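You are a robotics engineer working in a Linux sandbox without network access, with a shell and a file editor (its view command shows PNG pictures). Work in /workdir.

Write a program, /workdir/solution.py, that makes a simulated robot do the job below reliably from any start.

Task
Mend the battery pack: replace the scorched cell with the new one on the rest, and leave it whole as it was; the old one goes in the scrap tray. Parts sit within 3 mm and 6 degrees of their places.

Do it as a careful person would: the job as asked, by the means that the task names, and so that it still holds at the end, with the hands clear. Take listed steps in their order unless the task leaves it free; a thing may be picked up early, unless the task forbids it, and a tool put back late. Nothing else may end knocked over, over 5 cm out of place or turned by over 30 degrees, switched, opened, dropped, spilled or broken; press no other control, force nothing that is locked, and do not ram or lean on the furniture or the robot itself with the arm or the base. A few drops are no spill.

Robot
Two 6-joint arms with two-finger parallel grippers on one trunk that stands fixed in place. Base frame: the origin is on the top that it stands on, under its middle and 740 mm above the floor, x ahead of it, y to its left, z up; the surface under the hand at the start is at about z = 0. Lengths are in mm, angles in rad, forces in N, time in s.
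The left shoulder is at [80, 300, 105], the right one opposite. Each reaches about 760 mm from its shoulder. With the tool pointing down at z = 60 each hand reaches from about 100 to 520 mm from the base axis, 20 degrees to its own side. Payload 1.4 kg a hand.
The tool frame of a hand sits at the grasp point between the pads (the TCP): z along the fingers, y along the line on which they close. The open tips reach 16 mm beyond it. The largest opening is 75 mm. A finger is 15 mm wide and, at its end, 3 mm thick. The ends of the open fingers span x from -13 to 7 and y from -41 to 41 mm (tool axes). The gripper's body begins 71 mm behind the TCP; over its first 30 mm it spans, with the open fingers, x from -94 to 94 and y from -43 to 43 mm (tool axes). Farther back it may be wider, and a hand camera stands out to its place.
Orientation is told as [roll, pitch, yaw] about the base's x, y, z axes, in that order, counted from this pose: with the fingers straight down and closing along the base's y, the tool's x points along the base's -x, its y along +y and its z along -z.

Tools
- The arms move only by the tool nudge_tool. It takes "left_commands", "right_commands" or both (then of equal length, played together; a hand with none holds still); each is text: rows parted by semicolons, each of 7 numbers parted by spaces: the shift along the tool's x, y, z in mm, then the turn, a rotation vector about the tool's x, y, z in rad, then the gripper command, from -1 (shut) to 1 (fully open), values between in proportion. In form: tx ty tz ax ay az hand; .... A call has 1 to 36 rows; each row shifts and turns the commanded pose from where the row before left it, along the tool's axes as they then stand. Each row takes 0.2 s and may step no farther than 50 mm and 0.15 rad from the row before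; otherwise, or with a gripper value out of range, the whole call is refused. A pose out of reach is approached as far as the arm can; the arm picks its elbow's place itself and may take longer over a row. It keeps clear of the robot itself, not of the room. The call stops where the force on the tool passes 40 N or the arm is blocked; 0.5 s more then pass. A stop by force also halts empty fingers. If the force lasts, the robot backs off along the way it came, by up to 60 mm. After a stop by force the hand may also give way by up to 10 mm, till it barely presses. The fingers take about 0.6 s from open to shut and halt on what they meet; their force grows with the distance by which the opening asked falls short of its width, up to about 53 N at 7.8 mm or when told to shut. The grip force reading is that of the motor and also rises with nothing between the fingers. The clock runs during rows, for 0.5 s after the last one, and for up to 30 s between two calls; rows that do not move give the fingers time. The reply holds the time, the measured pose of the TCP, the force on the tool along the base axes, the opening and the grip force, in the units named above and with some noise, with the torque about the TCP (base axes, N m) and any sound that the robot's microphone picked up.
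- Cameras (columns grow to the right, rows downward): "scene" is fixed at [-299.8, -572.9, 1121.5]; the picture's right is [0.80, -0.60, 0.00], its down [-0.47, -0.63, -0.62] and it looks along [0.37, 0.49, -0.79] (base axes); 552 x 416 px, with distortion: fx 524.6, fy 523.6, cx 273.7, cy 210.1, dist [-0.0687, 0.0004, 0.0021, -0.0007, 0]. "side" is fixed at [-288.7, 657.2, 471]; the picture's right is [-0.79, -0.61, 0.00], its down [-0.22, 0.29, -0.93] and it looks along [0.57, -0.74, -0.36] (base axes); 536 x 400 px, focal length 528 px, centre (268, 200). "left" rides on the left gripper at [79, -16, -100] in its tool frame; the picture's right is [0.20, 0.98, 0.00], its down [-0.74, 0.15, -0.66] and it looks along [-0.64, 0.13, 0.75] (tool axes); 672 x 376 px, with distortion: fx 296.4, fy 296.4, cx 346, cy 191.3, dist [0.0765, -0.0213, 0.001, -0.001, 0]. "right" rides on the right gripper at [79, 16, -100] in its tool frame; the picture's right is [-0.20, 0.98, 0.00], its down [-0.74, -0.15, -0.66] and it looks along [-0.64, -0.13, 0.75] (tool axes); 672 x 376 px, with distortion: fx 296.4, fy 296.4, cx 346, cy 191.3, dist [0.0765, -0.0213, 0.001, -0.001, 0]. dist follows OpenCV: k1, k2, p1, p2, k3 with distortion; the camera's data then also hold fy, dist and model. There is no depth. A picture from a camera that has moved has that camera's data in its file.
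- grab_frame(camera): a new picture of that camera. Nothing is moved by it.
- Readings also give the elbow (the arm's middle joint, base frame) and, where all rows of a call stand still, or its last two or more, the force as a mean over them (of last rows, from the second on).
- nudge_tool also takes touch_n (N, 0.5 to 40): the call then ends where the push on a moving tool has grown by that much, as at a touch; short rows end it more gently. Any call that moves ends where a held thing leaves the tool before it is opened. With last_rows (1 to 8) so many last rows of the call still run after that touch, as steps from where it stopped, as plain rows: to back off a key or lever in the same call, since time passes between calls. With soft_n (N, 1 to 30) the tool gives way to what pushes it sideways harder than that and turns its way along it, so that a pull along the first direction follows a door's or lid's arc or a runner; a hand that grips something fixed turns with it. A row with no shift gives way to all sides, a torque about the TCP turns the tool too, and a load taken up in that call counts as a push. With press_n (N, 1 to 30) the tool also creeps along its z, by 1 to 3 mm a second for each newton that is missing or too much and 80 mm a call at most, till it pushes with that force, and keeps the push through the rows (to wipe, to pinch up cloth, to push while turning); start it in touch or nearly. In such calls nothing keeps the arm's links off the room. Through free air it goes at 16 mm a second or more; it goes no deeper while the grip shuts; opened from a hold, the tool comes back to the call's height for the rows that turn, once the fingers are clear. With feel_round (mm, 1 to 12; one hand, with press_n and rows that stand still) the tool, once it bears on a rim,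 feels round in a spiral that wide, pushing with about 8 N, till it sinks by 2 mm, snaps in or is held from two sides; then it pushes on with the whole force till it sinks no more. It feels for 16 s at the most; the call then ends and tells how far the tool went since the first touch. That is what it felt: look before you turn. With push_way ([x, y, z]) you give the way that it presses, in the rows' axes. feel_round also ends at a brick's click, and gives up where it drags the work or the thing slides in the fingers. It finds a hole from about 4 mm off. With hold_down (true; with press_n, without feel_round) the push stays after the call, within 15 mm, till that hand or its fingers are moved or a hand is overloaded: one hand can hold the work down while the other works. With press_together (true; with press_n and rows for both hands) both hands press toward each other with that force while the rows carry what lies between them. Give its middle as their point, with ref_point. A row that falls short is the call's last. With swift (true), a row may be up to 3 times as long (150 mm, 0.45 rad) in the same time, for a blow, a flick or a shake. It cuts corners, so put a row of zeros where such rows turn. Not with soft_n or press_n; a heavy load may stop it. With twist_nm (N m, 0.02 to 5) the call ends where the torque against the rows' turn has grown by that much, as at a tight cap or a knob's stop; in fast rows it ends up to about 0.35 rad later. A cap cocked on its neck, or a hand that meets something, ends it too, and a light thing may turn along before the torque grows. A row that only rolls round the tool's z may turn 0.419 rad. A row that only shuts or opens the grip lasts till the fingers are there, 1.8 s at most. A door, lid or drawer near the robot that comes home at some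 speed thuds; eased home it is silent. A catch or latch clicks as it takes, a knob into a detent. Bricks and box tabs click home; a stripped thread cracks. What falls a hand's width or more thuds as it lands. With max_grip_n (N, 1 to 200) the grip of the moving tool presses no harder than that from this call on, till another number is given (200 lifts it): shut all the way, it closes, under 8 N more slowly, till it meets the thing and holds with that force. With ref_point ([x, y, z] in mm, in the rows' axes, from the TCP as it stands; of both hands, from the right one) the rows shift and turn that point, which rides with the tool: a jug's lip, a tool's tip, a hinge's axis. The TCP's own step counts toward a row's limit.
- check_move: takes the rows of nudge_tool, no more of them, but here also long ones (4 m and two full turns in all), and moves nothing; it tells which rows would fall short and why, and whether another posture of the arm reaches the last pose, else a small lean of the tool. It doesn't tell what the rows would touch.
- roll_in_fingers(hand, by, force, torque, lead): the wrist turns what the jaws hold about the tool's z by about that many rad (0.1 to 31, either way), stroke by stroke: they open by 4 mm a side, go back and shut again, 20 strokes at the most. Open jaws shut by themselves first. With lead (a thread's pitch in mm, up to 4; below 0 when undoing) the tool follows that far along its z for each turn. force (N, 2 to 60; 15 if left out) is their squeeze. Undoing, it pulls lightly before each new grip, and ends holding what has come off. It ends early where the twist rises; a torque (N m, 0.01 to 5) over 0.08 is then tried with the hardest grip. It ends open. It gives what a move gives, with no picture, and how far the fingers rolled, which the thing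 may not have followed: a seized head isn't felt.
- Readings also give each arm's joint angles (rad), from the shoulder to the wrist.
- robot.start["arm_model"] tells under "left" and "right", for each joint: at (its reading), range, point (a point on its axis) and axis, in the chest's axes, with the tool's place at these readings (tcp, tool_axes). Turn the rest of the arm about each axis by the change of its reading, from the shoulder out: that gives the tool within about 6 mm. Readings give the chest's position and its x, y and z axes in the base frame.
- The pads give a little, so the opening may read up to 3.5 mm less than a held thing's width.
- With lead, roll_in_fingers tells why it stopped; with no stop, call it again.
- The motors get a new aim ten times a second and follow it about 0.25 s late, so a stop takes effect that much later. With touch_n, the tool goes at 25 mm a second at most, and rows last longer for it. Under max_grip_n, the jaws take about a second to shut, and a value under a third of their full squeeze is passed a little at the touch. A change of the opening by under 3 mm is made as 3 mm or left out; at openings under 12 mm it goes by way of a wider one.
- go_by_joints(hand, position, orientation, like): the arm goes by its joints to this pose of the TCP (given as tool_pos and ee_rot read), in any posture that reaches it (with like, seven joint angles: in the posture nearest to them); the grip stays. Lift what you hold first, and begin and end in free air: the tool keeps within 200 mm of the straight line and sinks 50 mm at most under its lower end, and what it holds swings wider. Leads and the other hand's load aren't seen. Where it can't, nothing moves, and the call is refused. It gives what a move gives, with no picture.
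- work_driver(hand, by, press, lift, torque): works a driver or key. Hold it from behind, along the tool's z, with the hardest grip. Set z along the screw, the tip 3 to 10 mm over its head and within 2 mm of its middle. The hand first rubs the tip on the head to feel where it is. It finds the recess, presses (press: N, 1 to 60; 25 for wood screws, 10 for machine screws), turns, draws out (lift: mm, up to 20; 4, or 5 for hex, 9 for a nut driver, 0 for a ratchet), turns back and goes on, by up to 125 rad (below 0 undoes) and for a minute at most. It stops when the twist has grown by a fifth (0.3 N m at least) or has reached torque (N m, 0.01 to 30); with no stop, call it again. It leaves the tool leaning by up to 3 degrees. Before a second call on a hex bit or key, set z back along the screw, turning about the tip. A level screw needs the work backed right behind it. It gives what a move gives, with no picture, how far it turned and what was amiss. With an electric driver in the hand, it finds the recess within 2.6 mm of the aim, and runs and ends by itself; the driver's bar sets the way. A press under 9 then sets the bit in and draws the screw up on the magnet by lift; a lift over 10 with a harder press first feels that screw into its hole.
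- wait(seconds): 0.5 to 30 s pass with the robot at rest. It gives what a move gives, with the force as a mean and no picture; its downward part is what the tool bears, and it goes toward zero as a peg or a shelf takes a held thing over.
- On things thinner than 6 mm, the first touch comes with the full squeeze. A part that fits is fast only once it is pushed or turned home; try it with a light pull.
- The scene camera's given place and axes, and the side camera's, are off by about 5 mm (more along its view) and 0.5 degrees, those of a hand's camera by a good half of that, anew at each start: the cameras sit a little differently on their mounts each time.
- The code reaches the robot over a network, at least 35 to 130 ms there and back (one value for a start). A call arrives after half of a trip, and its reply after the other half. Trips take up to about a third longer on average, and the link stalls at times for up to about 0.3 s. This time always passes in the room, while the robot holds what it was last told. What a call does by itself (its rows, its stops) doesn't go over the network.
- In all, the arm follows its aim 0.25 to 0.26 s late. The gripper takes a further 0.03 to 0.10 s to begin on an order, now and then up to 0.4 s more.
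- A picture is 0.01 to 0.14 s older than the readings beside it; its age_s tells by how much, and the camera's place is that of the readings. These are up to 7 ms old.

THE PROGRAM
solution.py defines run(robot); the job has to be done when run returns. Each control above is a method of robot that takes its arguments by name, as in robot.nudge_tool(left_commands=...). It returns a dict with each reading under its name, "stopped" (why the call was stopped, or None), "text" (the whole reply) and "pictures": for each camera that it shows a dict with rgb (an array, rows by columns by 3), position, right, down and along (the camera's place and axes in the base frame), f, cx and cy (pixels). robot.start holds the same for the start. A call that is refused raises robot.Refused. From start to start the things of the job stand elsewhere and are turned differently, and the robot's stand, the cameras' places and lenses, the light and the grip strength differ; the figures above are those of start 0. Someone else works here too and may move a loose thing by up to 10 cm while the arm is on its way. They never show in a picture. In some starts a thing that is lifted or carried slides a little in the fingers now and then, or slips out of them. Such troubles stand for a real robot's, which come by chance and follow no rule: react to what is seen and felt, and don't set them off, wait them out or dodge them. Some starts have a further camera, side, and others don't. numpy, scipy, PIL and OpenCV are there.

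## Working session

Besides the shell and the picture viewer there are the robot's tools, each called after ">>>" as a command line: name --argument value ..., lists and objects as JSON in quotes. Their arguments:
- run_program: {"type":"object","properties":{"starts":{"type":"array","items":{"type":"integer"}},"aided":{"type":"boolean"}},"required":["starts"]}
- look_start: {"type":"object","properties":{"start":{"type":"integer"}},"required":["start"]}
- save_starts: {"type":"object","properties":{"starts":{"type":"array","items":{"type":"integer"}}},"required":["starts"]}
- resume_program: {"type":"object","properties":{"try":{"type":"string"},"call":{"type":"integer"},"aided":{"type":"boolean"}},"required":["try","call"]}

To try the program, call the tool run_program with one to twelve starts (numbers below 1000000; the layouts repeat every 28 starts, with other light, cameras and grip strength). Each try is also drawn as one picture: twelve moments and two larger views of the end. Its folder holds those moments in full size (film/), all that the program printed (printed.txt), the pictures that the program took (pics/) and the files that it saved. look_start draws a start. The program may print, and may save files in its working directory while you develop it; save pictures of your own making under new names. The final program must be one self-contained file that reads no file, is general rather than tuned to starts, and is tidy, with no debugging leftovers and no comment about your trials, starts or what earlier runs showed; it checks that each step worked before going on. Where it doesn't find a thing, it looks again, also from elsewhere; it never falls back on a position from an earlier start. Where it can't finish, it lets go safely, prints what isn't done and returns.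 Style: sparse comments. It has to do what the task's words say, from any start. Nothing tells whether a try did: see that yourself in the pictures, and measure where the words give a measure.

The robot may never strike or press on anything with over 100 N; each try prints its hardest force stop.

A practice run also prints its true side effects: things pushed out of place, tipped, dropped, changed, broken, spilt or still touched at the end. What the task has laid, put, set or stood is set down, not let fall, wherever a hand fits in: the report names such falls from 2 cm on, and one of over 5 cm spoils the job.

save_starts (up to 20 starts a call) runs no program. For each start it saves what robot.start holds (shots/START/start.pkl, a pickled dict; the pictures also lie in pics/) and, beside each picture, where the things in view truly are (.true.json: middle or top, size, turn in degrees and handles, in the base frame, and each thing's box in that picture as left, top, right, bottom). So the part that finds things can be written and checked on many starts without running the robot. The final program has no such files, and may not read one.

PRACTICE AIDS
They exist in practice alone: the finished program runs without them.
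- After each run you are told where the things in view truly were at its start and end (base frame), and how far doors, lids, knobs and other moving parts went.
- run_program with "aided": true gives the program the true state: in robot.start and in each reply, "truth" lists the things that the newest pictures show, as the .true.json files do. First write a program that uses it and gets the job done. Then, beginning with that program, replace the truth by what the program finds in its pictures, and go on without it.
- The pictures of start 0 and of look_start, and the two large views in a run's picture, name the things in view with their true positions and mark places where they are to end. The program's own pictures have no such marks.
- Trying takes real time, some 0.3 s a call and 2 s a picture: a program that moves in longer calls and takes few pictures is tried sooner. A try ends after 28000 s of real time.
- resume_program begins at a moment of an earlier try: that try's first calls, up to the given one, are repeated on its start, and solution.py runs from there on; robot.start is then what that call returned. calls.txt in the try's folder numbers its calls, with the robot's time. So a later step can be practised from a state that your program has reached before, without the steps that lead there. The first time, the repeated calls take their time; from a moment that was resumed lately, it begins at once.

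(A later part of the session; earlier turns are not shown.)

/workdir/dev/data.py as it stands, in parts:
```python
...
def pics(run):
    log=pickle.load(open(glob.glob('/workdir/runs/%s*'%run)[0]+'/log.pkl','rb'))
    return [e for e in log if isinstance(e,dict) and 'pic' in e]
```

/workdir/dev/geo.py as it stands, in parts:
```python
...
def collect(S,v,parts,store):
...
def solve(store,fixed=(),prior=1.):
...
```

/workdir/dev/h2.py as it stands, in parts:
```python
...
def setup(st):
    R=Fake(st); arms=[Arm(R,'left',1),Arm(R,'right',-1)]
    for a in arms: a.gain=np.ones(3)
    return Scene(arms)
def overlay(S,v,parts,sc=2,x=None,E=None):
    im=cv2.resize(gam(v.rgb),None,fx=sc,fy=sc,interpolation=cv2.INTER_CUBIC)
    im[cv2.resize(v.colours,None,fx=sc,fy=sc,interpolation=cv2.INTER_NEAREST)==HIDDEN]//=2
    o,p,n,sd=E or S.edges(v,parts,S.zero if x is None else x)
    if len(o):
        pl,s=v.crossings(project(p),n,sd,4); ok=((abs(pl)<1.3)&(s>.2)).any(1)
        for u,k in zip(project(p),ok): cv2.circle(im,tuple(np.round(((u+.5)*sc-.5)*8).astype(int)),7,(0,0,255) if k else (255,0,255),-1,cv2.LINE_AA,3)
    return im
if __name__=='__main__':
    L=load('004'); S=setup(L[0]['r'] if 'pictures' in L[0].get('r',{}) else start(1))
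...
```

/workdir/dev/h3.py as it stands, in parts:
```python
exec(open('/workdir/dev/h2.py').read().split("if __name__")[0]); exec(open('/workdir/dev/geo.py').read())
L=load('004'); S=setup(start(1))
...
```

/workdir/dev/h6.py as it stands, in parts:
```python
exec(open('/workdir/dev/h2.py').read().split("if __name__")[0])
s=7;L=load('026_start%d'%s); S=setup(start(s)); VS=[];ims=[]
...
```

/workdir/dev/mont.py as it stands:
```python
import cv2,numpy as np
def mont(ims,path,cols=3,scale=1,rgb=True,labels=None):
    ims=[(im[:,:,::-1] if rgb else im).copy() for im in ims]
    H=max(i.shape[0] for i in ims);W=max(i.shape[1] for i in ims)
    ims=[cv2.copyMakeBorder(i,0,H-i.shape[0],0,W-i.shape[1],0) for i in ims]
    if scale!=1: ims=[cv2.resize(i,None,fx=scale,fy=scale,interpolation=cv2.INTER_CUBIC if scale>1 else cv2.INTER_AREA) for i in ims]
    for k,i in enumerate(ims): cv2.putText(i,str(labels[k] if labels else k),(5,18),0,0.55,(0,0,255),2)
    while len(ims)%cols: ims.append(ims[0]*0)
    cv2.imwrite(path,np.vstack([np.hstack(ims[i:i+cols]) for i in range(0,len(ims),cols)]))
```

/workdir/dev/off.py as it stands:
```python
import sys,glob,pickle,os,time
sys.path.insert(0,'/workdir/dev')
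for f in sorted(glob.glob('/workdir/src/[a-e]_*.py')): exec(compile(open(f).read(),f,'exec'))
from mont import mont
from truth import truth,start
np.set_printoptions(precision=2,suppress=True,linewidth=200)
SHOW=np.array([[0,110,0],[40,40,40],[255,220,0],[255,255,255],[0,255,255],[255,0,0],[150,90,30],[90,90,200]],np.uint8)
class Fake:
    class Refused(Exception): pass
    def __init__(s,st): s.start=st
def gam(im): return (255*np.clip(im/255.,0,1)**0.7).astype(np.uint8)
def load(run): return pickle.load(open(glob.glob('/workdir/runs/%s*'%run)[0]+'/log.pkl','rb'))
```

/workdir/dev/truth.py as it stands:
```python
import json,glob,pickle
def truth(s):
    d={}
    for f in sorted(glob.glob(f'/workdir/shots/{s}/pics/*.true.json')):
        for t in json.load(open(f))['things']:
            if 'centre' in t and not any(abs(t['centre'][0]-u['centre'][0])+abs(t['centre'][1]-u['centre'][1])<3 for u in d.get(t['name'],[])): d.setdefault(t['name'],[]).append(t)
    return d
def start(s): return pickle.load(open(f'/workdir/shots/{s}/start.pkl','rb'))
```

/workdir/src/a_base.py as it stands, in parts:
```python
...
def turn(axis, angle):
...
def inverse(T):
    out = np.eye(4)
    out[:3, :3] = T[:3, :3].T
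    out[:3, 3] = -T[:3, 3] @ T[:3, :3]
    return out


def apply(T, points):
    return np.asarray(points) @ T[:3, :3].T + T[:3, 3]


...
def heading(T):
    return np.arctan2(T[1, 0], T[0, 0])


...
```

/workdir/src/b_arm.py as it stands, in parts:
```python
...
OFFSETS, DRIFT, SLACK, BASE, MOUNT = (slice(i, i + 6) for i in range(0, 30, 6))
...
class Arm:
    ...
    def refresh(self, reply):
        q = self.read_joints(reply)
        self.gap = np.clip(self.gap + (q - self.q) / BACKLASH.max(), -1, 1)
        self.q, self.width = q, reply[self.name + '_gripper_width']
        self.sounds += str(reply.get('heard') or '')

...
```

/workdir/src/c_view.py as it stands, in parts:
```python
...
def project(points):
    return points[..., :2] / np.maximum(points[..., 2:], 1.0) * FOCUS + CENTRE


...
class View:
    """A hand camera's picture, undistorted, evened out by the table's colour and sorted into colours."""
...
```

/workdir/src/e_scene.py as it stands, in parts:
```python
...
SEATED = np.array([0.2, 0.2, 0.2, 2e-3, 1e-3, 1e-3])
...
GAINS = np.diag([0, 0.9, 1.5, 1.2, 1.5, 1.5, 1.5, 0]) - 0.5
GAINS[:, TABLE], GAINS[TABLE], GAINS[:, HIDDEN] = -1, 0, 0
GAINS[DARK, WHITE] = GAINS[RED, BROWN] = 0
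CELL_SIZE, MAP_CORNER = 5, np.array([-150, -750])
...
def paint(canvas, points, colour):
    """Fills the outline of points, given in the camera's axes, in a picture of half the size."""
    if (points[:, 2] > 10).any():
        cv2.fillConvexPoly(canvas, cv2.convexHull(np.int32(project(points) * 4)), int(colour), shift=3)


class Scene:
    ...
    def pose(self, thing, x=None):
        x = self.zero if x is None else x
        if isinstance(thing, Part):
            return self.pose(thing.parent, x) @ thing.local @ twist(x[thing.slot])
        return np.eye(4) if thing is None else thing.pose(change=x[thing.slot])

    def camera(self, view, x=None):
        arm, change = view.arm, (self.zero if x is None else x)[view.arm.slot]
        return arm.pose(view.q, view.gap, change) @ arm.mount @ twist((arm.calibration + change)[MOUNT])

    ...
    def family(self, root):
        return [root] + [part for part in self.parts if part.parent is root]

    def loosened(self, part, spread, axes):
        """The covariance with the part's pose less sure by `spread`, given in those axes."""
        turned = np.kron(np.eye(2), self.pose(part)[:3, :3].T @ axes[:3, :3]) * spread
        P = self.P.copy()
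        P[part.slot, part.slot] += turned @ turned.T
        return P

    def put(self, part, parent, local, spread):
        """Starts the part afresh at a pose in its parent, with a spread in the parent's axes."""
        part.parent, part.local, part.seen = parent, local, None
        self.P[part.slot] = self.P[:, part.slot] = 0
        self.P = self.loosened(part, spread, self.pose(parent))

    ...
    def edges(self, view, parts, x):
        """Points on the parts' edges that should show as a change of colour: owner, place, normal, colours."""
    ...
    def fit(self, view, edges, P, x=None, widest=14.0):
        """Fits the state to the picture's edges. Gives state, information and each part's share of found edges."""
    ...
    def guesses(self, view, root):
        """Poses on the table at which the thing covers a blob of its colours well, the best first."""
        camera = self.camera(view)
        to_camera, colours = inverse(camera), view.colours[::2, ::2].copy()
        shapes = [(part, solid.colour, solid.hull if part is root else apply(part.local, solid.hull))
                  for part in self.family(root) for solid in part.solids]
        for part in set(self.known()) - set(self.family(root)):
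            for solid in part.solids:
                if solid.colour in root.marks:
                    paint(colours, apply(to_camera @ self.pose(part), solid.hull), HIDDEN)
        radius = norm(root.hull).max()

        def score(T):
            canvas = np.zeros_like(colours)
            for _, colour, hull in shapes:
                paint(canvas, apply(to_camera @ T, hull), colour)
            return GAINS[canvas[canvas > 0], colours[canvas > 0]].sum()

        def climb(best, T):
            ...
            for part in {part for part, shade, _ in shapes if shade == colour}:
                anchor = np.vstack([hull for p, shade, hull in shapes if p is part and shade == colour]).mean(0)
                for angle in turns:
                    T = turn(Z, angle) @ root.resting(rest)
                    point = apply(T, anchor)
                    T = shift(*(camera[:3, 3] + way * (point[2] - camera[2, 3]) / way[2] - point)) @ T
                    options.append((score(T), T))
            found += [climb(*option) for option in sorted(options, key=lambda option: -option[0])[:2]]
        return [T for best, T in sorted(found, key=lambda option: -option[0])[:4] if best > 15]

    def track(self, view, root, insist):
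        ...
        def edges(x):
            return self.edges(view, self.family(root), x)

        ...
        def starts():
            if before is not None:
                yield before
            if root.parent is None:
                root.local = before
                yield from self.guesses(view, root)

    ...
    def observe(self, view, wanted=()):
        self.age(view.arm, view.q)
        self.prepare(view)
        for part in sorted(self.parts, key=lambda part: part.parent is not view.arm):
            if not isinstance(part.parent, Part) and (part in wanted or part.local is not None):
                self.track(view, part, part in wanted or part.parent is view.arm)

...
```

View /workdir/v/a.png

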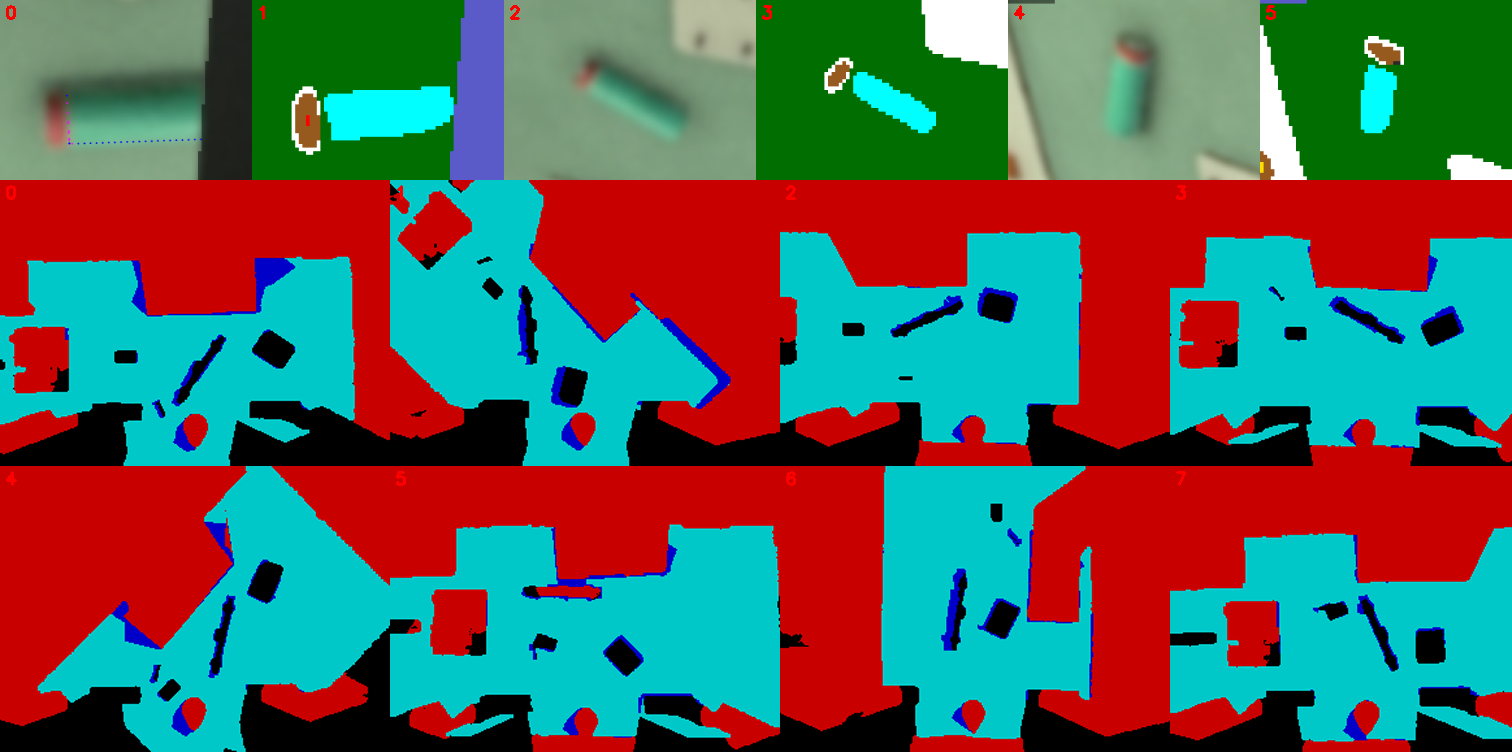

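```bash
cd /workdir; python3 - <<'E'
s=open('src/e_scene.py').read()
s=s.replace("""        shapes = [(part, solid""","""        colours[(colours == TABLE) & ndimage.binary_dilation((colours != TABLE) & (colours != HIDDEN))] = HIDDEN
        shapes = [(part, solid""")
s=s.replace("GAINS[DARK, WHITE] = GAINS[RED, BROWN] = 0","GAINS[DARK, WHITE], GAINS[RED, BROWN] = 0, 0.6")
s=s.replace("""        def score(T):
            canvas = np.zeros_like(colours)
            for _, colour, hull in shapes:
                paint(canvas, apply(to_camera @ T, hull), colour)
            return GAINS[canvas[canvas > 0], colours[canvas > 0]].sum()
""","""        def score(T, share=False):
            canvas = np.zeros_like(colours)
            for _, colour, hull in shapes:
                paint(canvas, apply(to_camera @ T, hull), colour)
            gains = GAINS[canvas[canvas > 0], colours[canvas > 0]]
            return gains.sum() / (len(gains) + 10 if share else 1)
""")
s=s.replace("""        return [T for best, T in sorted(found, key=lambda option: -option[0])[:4] if best > 15]
""","""        found = [(score(T, True), T) for _, T in sorted(found, key=lambda option: -option[0])[:4]]
        return [option for option in found if option[0] > 0.15]
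""")
s=s.replace("yield from self.guesses(view, root)","yield from (T for _, T in self.guesses(view, root))")
open('src/e_scene.py','w').write(s)
E
cat > dev/h7.py <<'E'
exec(open('/workdir/dev/h2.py').read().split("if __name__")[0]); exec(open('/workdir/dev/geo.py').read())
def calibrated():
    if os.path.exists('/tmp/cal1.pkl'): c,P,T=pickle.load(open('/tmp/cal1.pkl','rb')); S=setup(start(1))
    else:
        L=load('004'); S=setup(start(1))
        for e in L[1:]:
            for a in S.arms: a.refresh(e['r'])
            if 'pic' in e: S.observe(View(e['pic'],S.arms[e['h']=='right']),[S.shell])
        c,P,T=[a.calibration for a in S.arms],S.P,S.shell.local; pickle.dump((c,P,T),open('/tmp/cal1.pkl','wb'))
        for a in S.arms: print(a.calibration[OFFSETS]*57,a.calibration[BASE]*[1,1,1,57,57,57],a.calibration[MOUNT]*[1,1,1,57,57,57],a.calibration[SLACK]*1e3)
    for a,k in zip(S.arms,c): a.calibration=k.copy()
    S.P=P.copy(); S.shell.local=T if np.cos(heading(T))>0 else T@turn(Z,np.pi)
    return S
def opened(S,bay):
    for p in [S.lid]+S.clips: p.parent=p.local=None
    S.put(S.plug,S.shell,np.eye(4),SEATED*.01)
    for p,i in zip(S.cells+[bay],(0,1,3,2)):
        if p: S.put(p,S.shell,BAYS[i],[.7,.1,.1,1e-3,1e-3,1e-3])
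def shot(S,e):
    for a in S.arms: a.refresh(e['r'])
    return View(e['pic'],S.arms[e['cam']=='right'])
if __name__=='__main__':
    from data import pics
    store=[];ims=[];V=[]
    for run,idx,bay in (('011',range(7),'old'),('012',range(9),'old'),('013',range(6),'old'),('014',range(4,9),None),('016',range(3),None),('017',range(1,3),'new')):
        S=calibrated(); opened(S,bay and getattr(S,bay)); S.P=S.loosened(S.shell,np.array([1,1,0,0,0,.01]),np.eye(4)); P=pics(run)
        for i in idx:
            e=P[i]
            if e['cam'] not in('left','right'): continue
            v=shot(S,e); S.observe(v,[S.shell]); fam=S.family(S.shell); f=S.fit(v,lambda x:S.edges(v,fam,x),S.P)
            print(run,i,e['cam'][0],S.shell.seen is v,S.shell.local[:2,3],'%.1f'%np.degrees(heading(S.shell.local)),' '.join('%s %.2f'%(k.name[:4] if k else 'all',q) for k,q in f[2].items()))
            if S.shell.seen is v: collect(S,v,fam,store); V.append((run,i,v.rgb,v.colours,inverse(S.camera(v))@S.pose(S.shell)))
            if (run,i) in eval(sys.argv[1]): ims.append(overlay(S,v,fam,1.4))
        print([round(p.local[0,3],1) for p in fam[1:]])
    pickle.dump(V,open('/tmp/V.pkl','wb')); solve(store); mont(ims,'v/a.png',2,1)
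E
rm -f /tmp/cal1.pkl; python3 dev/h7.py "[('011',2),('012',2),('013',4),('016',1)]"
```

```text
[ 0.94  0.16 -0.03  2.79  2.8   5.83] [ 3.93 -1.48 -2.33 -0.34 -0.09 -0.12] [ 0.05  0.58  2.98  0.25 -0.17  0.16] [ 0.34  0.23 -0.27 -0.21  0.27 -0.35]
[ 1.3   0.92 -0.31 -3.31  0.21  1.18] [-3.11  2.21 -1.16  0.52 -1.34  0.18] [ 1.01 -1.15  0.35 -0.42  0.17 -0.01] [ 0.3   0.07  0.07 -0.02  0.41 -0.35]
011 0 r False [220.38 -11.72] -32.9 all 0.14 scor 0.02 cell 0.05 conn 0.78 cell 0.02 pack 0.02
011 1 r True [220.81 -12.9 ] -31.8 all 0.59 scor 0.59 cell 0.51 conn 0.55 cell 0.61 pack 0.69
011 2 r True [220.78 -12.99] -31.7 all 0.61 scor 0.77 cell 0.45 conn 0.48 pack 0.63
011 3 r True [221.24 -12.7 ] -31.6 all 0.59 scor 0.35 cell 0.67 conn 0.19 cell 0.67 pack 0.53 cell 0.80
011 4 r True [221.25 -12.68] -31.5 all 0.65 scor 0.77 cell 0.79 conn 0.28 cell 0.55 pack 0.42 cell 0.74
011 5 r False [221.25 -12.68] -31.5 all 0.53 scor 0.51 cell 0.61 conn 0.14 cell 0.48 pack 0.46 cell 0.69
011 6 r False [221.25 -12.67] -31.5 all 0.37 scor 0.28 cell 0.31 conn 0.14 cell 0.60 pack 0.22
[np.float64(0.0), np.float64(-105.1), np.float64(-35.8), np.float64(103.2), np.float64(33.9)]
012 0 r False [220.37 -11.71] -33.0 all 0.39 cell 0.50 cell 0.34 scor 0.26 pack 0.47
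012 1 r False [220.37 -11.71] -33.0 all 0.48 cell 0.54 pack 0.24 scor 0.53
012 2 r False [220.37 -11.71] -33.0 all 0.34 cell 0.60 cell 0.31 scor 0.08
012 3 r False [220.37 -11.71] -33.0 all 0.51 cell 0.55 cell 0.69 scor 0.46 conn 0.07 cell 0.52 pack 0.16
012 4 r True [220.48 -12.41] -31.7 all 0.69 cell 0.72 cell 0.65 scor 0.64 conn 0.41 pack 0.75
012 5 r True [220.28 -12.45] -31.8 all 0.68 cell 0.67 pack 0.63
012 6 l True [219.72 -12.72] -31.3 all 0.75 cell 0.92 cell 0.59 scor 0.75 conn 0.55 cell 0.67 pack 0.86
012 7 l True [219.6  -13.27] -31.4 all 0.78 cell 0.71 cell 0.75 scor 0.72 conn 0.76 cell 0.74 pack 0.76
012 8 l True [219.77 -13.26] -31.4 all 0.79 cell 0.75 scor 0.69 conn 0.81 cell 0.53 pack 0.97
[np.float64(0.0), np.float64(-104.9), np.float64(-35.2), np.float64(103.1), np.float64(33.7)]
013 0 l False [220.37 -11.71] -33.0 all 0.36 conn 0.06 cell 0.50 cell 0.40 cell 0.31 scor 0.42 pack 0.10
013 1 l False [220.37 -11.71] -33.0 all 0.50 conn 0.06 cell 0.75 cell 0.81 cell 0.39 scor 0.24 pack 0.14
013 2 l False [220.37 -11.71] -33.0 all 0.34 conn 0.04 cell 0.47 cell 0.45 cell 0.44 scor 0.43 pack 0.21
013 3 r True [220.39 -12.79] -31.6 all 0.61 conn 0.59 cell 0.76 cell 0.08 scor 0.48 pack 0.89
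013 4 r True [220.28 -12.62] -31.6 all 0.60 conn 0.57 cell 0.81 cell 0.09 scor 0.48 pack 0.78
013 5 r False [220.28 -12.62] -31.6 all 0.43 conn 0.03 cell 0.72 cell 0.08 scor 0.31 pack 0.34
[np.float64(0.0), np.float64(-103.5), np.float64(-35.3), np.float64(103.3), np.float64(34.6)]
014 4 r True [220.26 -12.99] -32.0 all 0.61 conn 0.63 cell 0.73 cell 0.30 pack 0.68
014 5 r False [220.26 -12.99] -32.0 
014 6 r True [220.12 -12.94] -31.8 all 0.67 conn 0.13 cell 0.73 cell 0.69 cell 0.57 pack 0.76
014 7 r False [220.12 -12.94] -31.8 all 0.45 conn 0.30 cell 0.56 cell 0.41 cell 0.68 pack 0.24
014 8 r False [220.12 -12.94] -31.8 all 0.52 conn 0.51 cell 0.37 pack 0.62
[np.float64(0.0), np.float64(-105.0), np.float64(-35.9), np.float64(103.2)]
016 0 l False [220.37 -11.71] -33.0 all 0.54 pack 0.54 conn 0.33 cell 0.78
016 1 l False [220.37 -11.71] -33.0 all 0.46 pack 0.68 conn 0.35 cell 0.76
016 2 l False [220.37 -11.71] -33.0 all 0.50 pack 0.66 conn 0.38 cell 0.80
[np.float64(0.0), np.float64(-103.5), np.float64(-34.5), np.float64(103.5)]
017 1 l False [220.37 -11.71] -33.0 all 0.49 new  0.11 cell 0.32 conn 0.41 cell 0.77 pack 0.64
017 2 l False [220.37 -11.71] -33.0 all 0.53 new  0.49 cell 0.32 conn 0.40 cell 0.77 pack 0.75
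[np.float64(0.0), np.float64(-103.5), np.float64(-34.5), np.float64(103.5), np.float64(34.5)]
rms 1.0072432778427296 mad 0.5742268056265734
   ('cell', 0, 'r') 9.00 -> 8.83 +-0.02  n=1940 hit=0.84
   ('cell', 0, 'x') -32.50 -> -31.69 +-0.11  n=148 hit=0.32
   ('cell', 0, 'x') 26.50 -> 26.21 +-0.06  n=189 hit=0.98
   ('cell', 1, 'r') 9.10 -> 9.18 +-0.03  n=690 hit=0.94
   ('cell', 1, 'x') 26.50 -> 26.13 +-0.06  n=185 hit=0.98
   ('cell', 1, 'x') 32.50 -> 32.46 +-0.06  n=229 hit=0.93
   ('ctor', 1, 'x') 23.80 -> 24.33 +-0.09  n=184 hit=0.72
   ('ctor', 1, 'y') 17.50 -> 17.83 +-0.56  n=14 hit=0.14
   ('ctor', 1, 'y') 29.90 -> 30.15 +-0.10  n=78 hit=0.68
   ('ctor', 1, 'z') 9.40 -> 8.65 +-0.22  n=172 hit=0.74
   ('ctor', 2, 'x') 17.70 -> 17.63 +-0.06  n=180 hit=0.96
   ('ctor', 2, 'y') 21.00 -> 21.50 +-0.06  n=144 hit=0.78
   ('ctor', 2, 'y') 30.30 -> 31.01 +-0.07  n=154 hit=0.64
   ('ctor', 2, 'z') 9.70 -> 9.77 +-0.16  n=396 hit=0.80
   ('pack', 1, 'x') 141.00 -> 142.21 +-0.21  n=38 hit=0.95
   ('pack', 1, 'x') 144.50 -> 145.53 +-0.13  n=223 hit=0.86
   ('pack', 1, 'x') 148.00 -> 148.55 +-0.13  n=88 hit=0.98
   ('pack', 1, 'y') 13.50 -> 13.70 +-0.06  n=135 hit=0.89
   ('pack', 1, 'y') 14.00 -> 13.89 +-0.17  n=29 hit=0.83
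   ('pack', 1, 'y') 17.00 -> 17.05 +-0.05  n=684 hit=0.82
   ('pack', 1, 'z') 16.00 -> 13.97 +-0.15  n=238 hit=0.89
   ('pack', 1, 'z') 6.00 -> 5.90 +-0.13  n=753 hit=0.82
```

View /workdir/v/a.png

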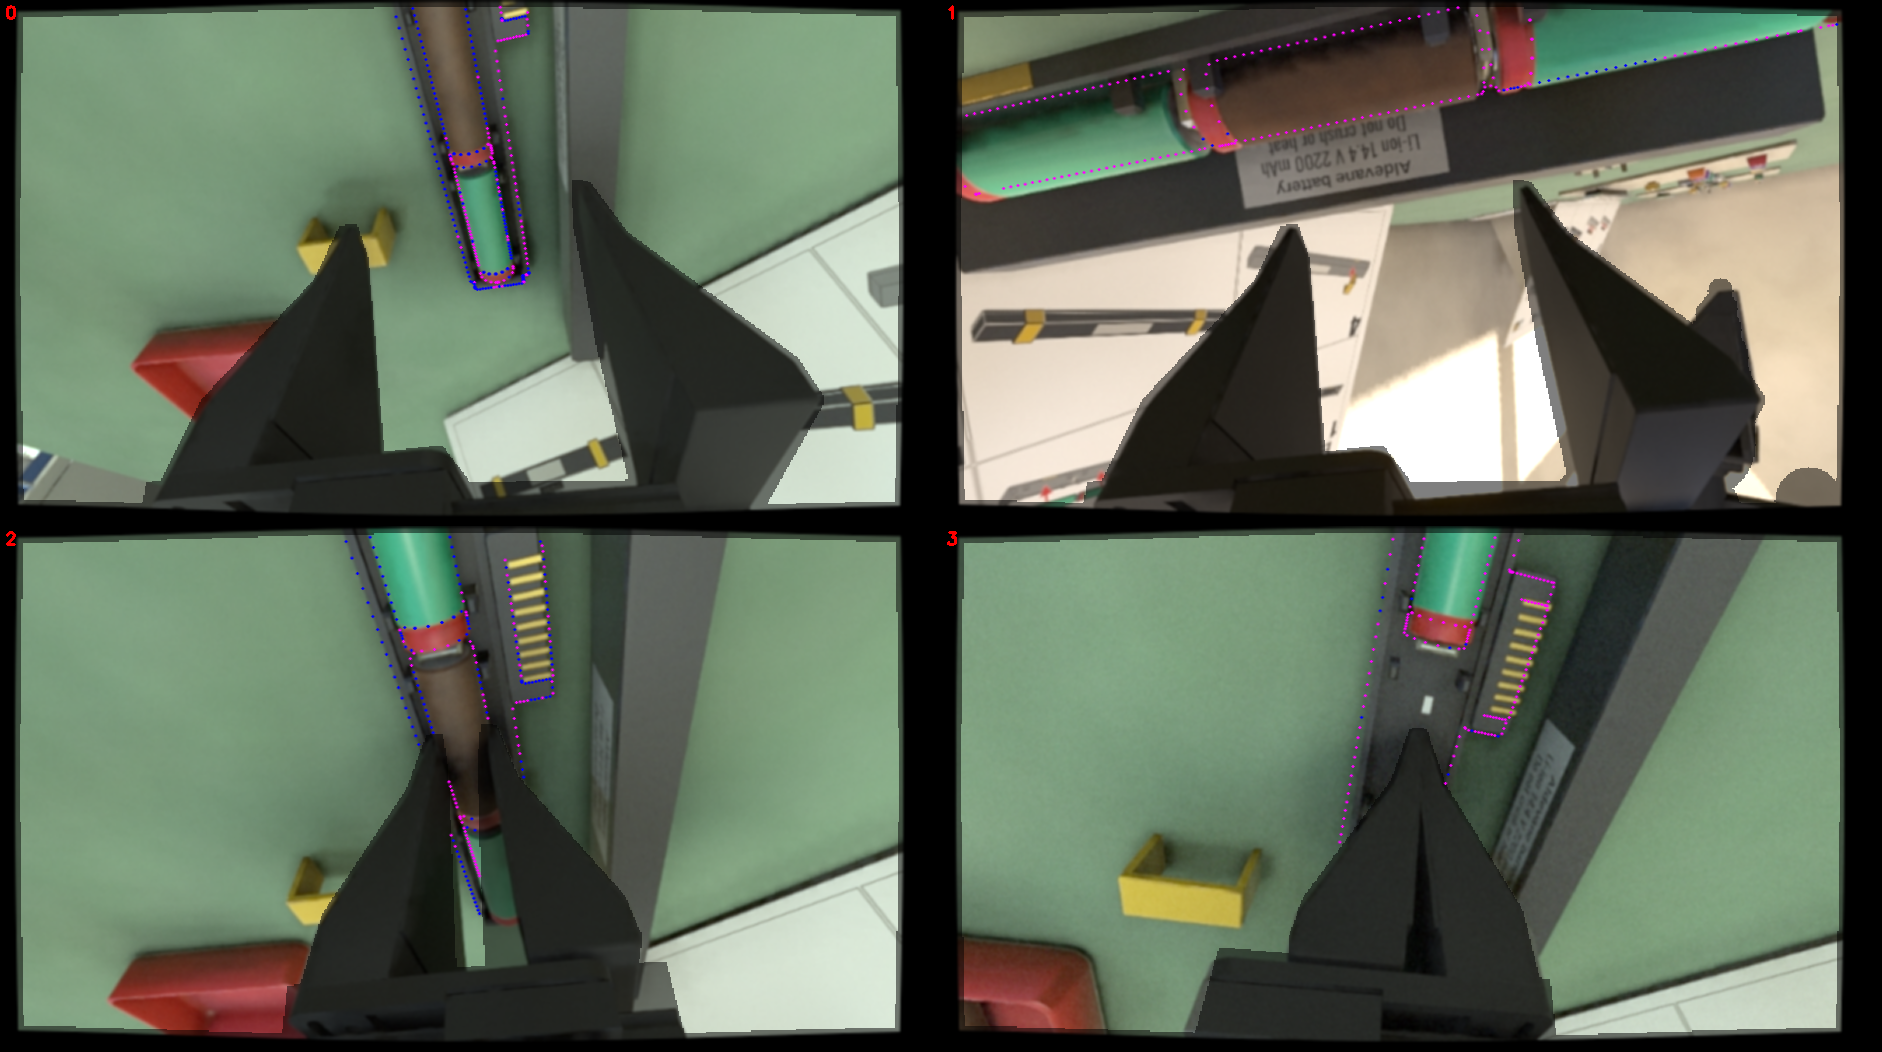

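```bash
cd /workdir; cat > dev/h8.py <<'E'
exec(open('/workdir/dev/off.py').read())
V=pickle.load(open('/tmp/V.pkl','rb')); ims=[];lab=[]
def ortho(rgb,T,z,xs=(-155,155),ys=(-24,34),s=6):
    g=np.stack(np.meshgrid(np.arange(*xs,1/s),np.arange(*ys,1/s)),-1); P=np.dstack([g,0*g[...,0]+z])
    im=cv2.remap(rgb,project(apply(T,P)).astype(np.float32),None,cv2.INTER_CUBIC); im=(255*np.clip(im/255,0,1)**.55).astype(np.uint8)
    for x in range(-150,151,10): im[:(14 if x%50==0 else 6),(x-xs[0])*s]=255
    return im
for run,i,rgb,col,T in V:
    print(run,i,inverse(T)[:3,3])
    if (run,i) in eval(sys.argv[1]): ims.append(ortho(rgb,T,float(sys.argv[2]))); lab.append('%s %d'%(run,i))
mont(ims,'v/a.png',1,1,labels=lab)
E
python3 dev/h8.py "[('012',4),('012',7),('011',4),('014',6)]" 6
```

```text
011 1 [-23.8   94.15 194.  ]
011 2 [-17.52  18.08 180.19]
011 3 [ 41.21 -77.89 173.61]
011 4 [-66.12 -76.29 172.26]
012 4 [104.99 -44.16 181.37]
012 5 [ 45.67 -12.94  93.99]
012 6 [ 33.36  73.71 193.78]
012 7 [-67.2   60.74 192.68]
012 8 [-92.48  68.06 191.75]
013 3 [-44.74  18.13 144.31]
013 4 [-44.71  17.95 123.73]
014 4 [ -6.6  18.7 178.5]
014 6 [ 18.59 -46.82 173.18]
```

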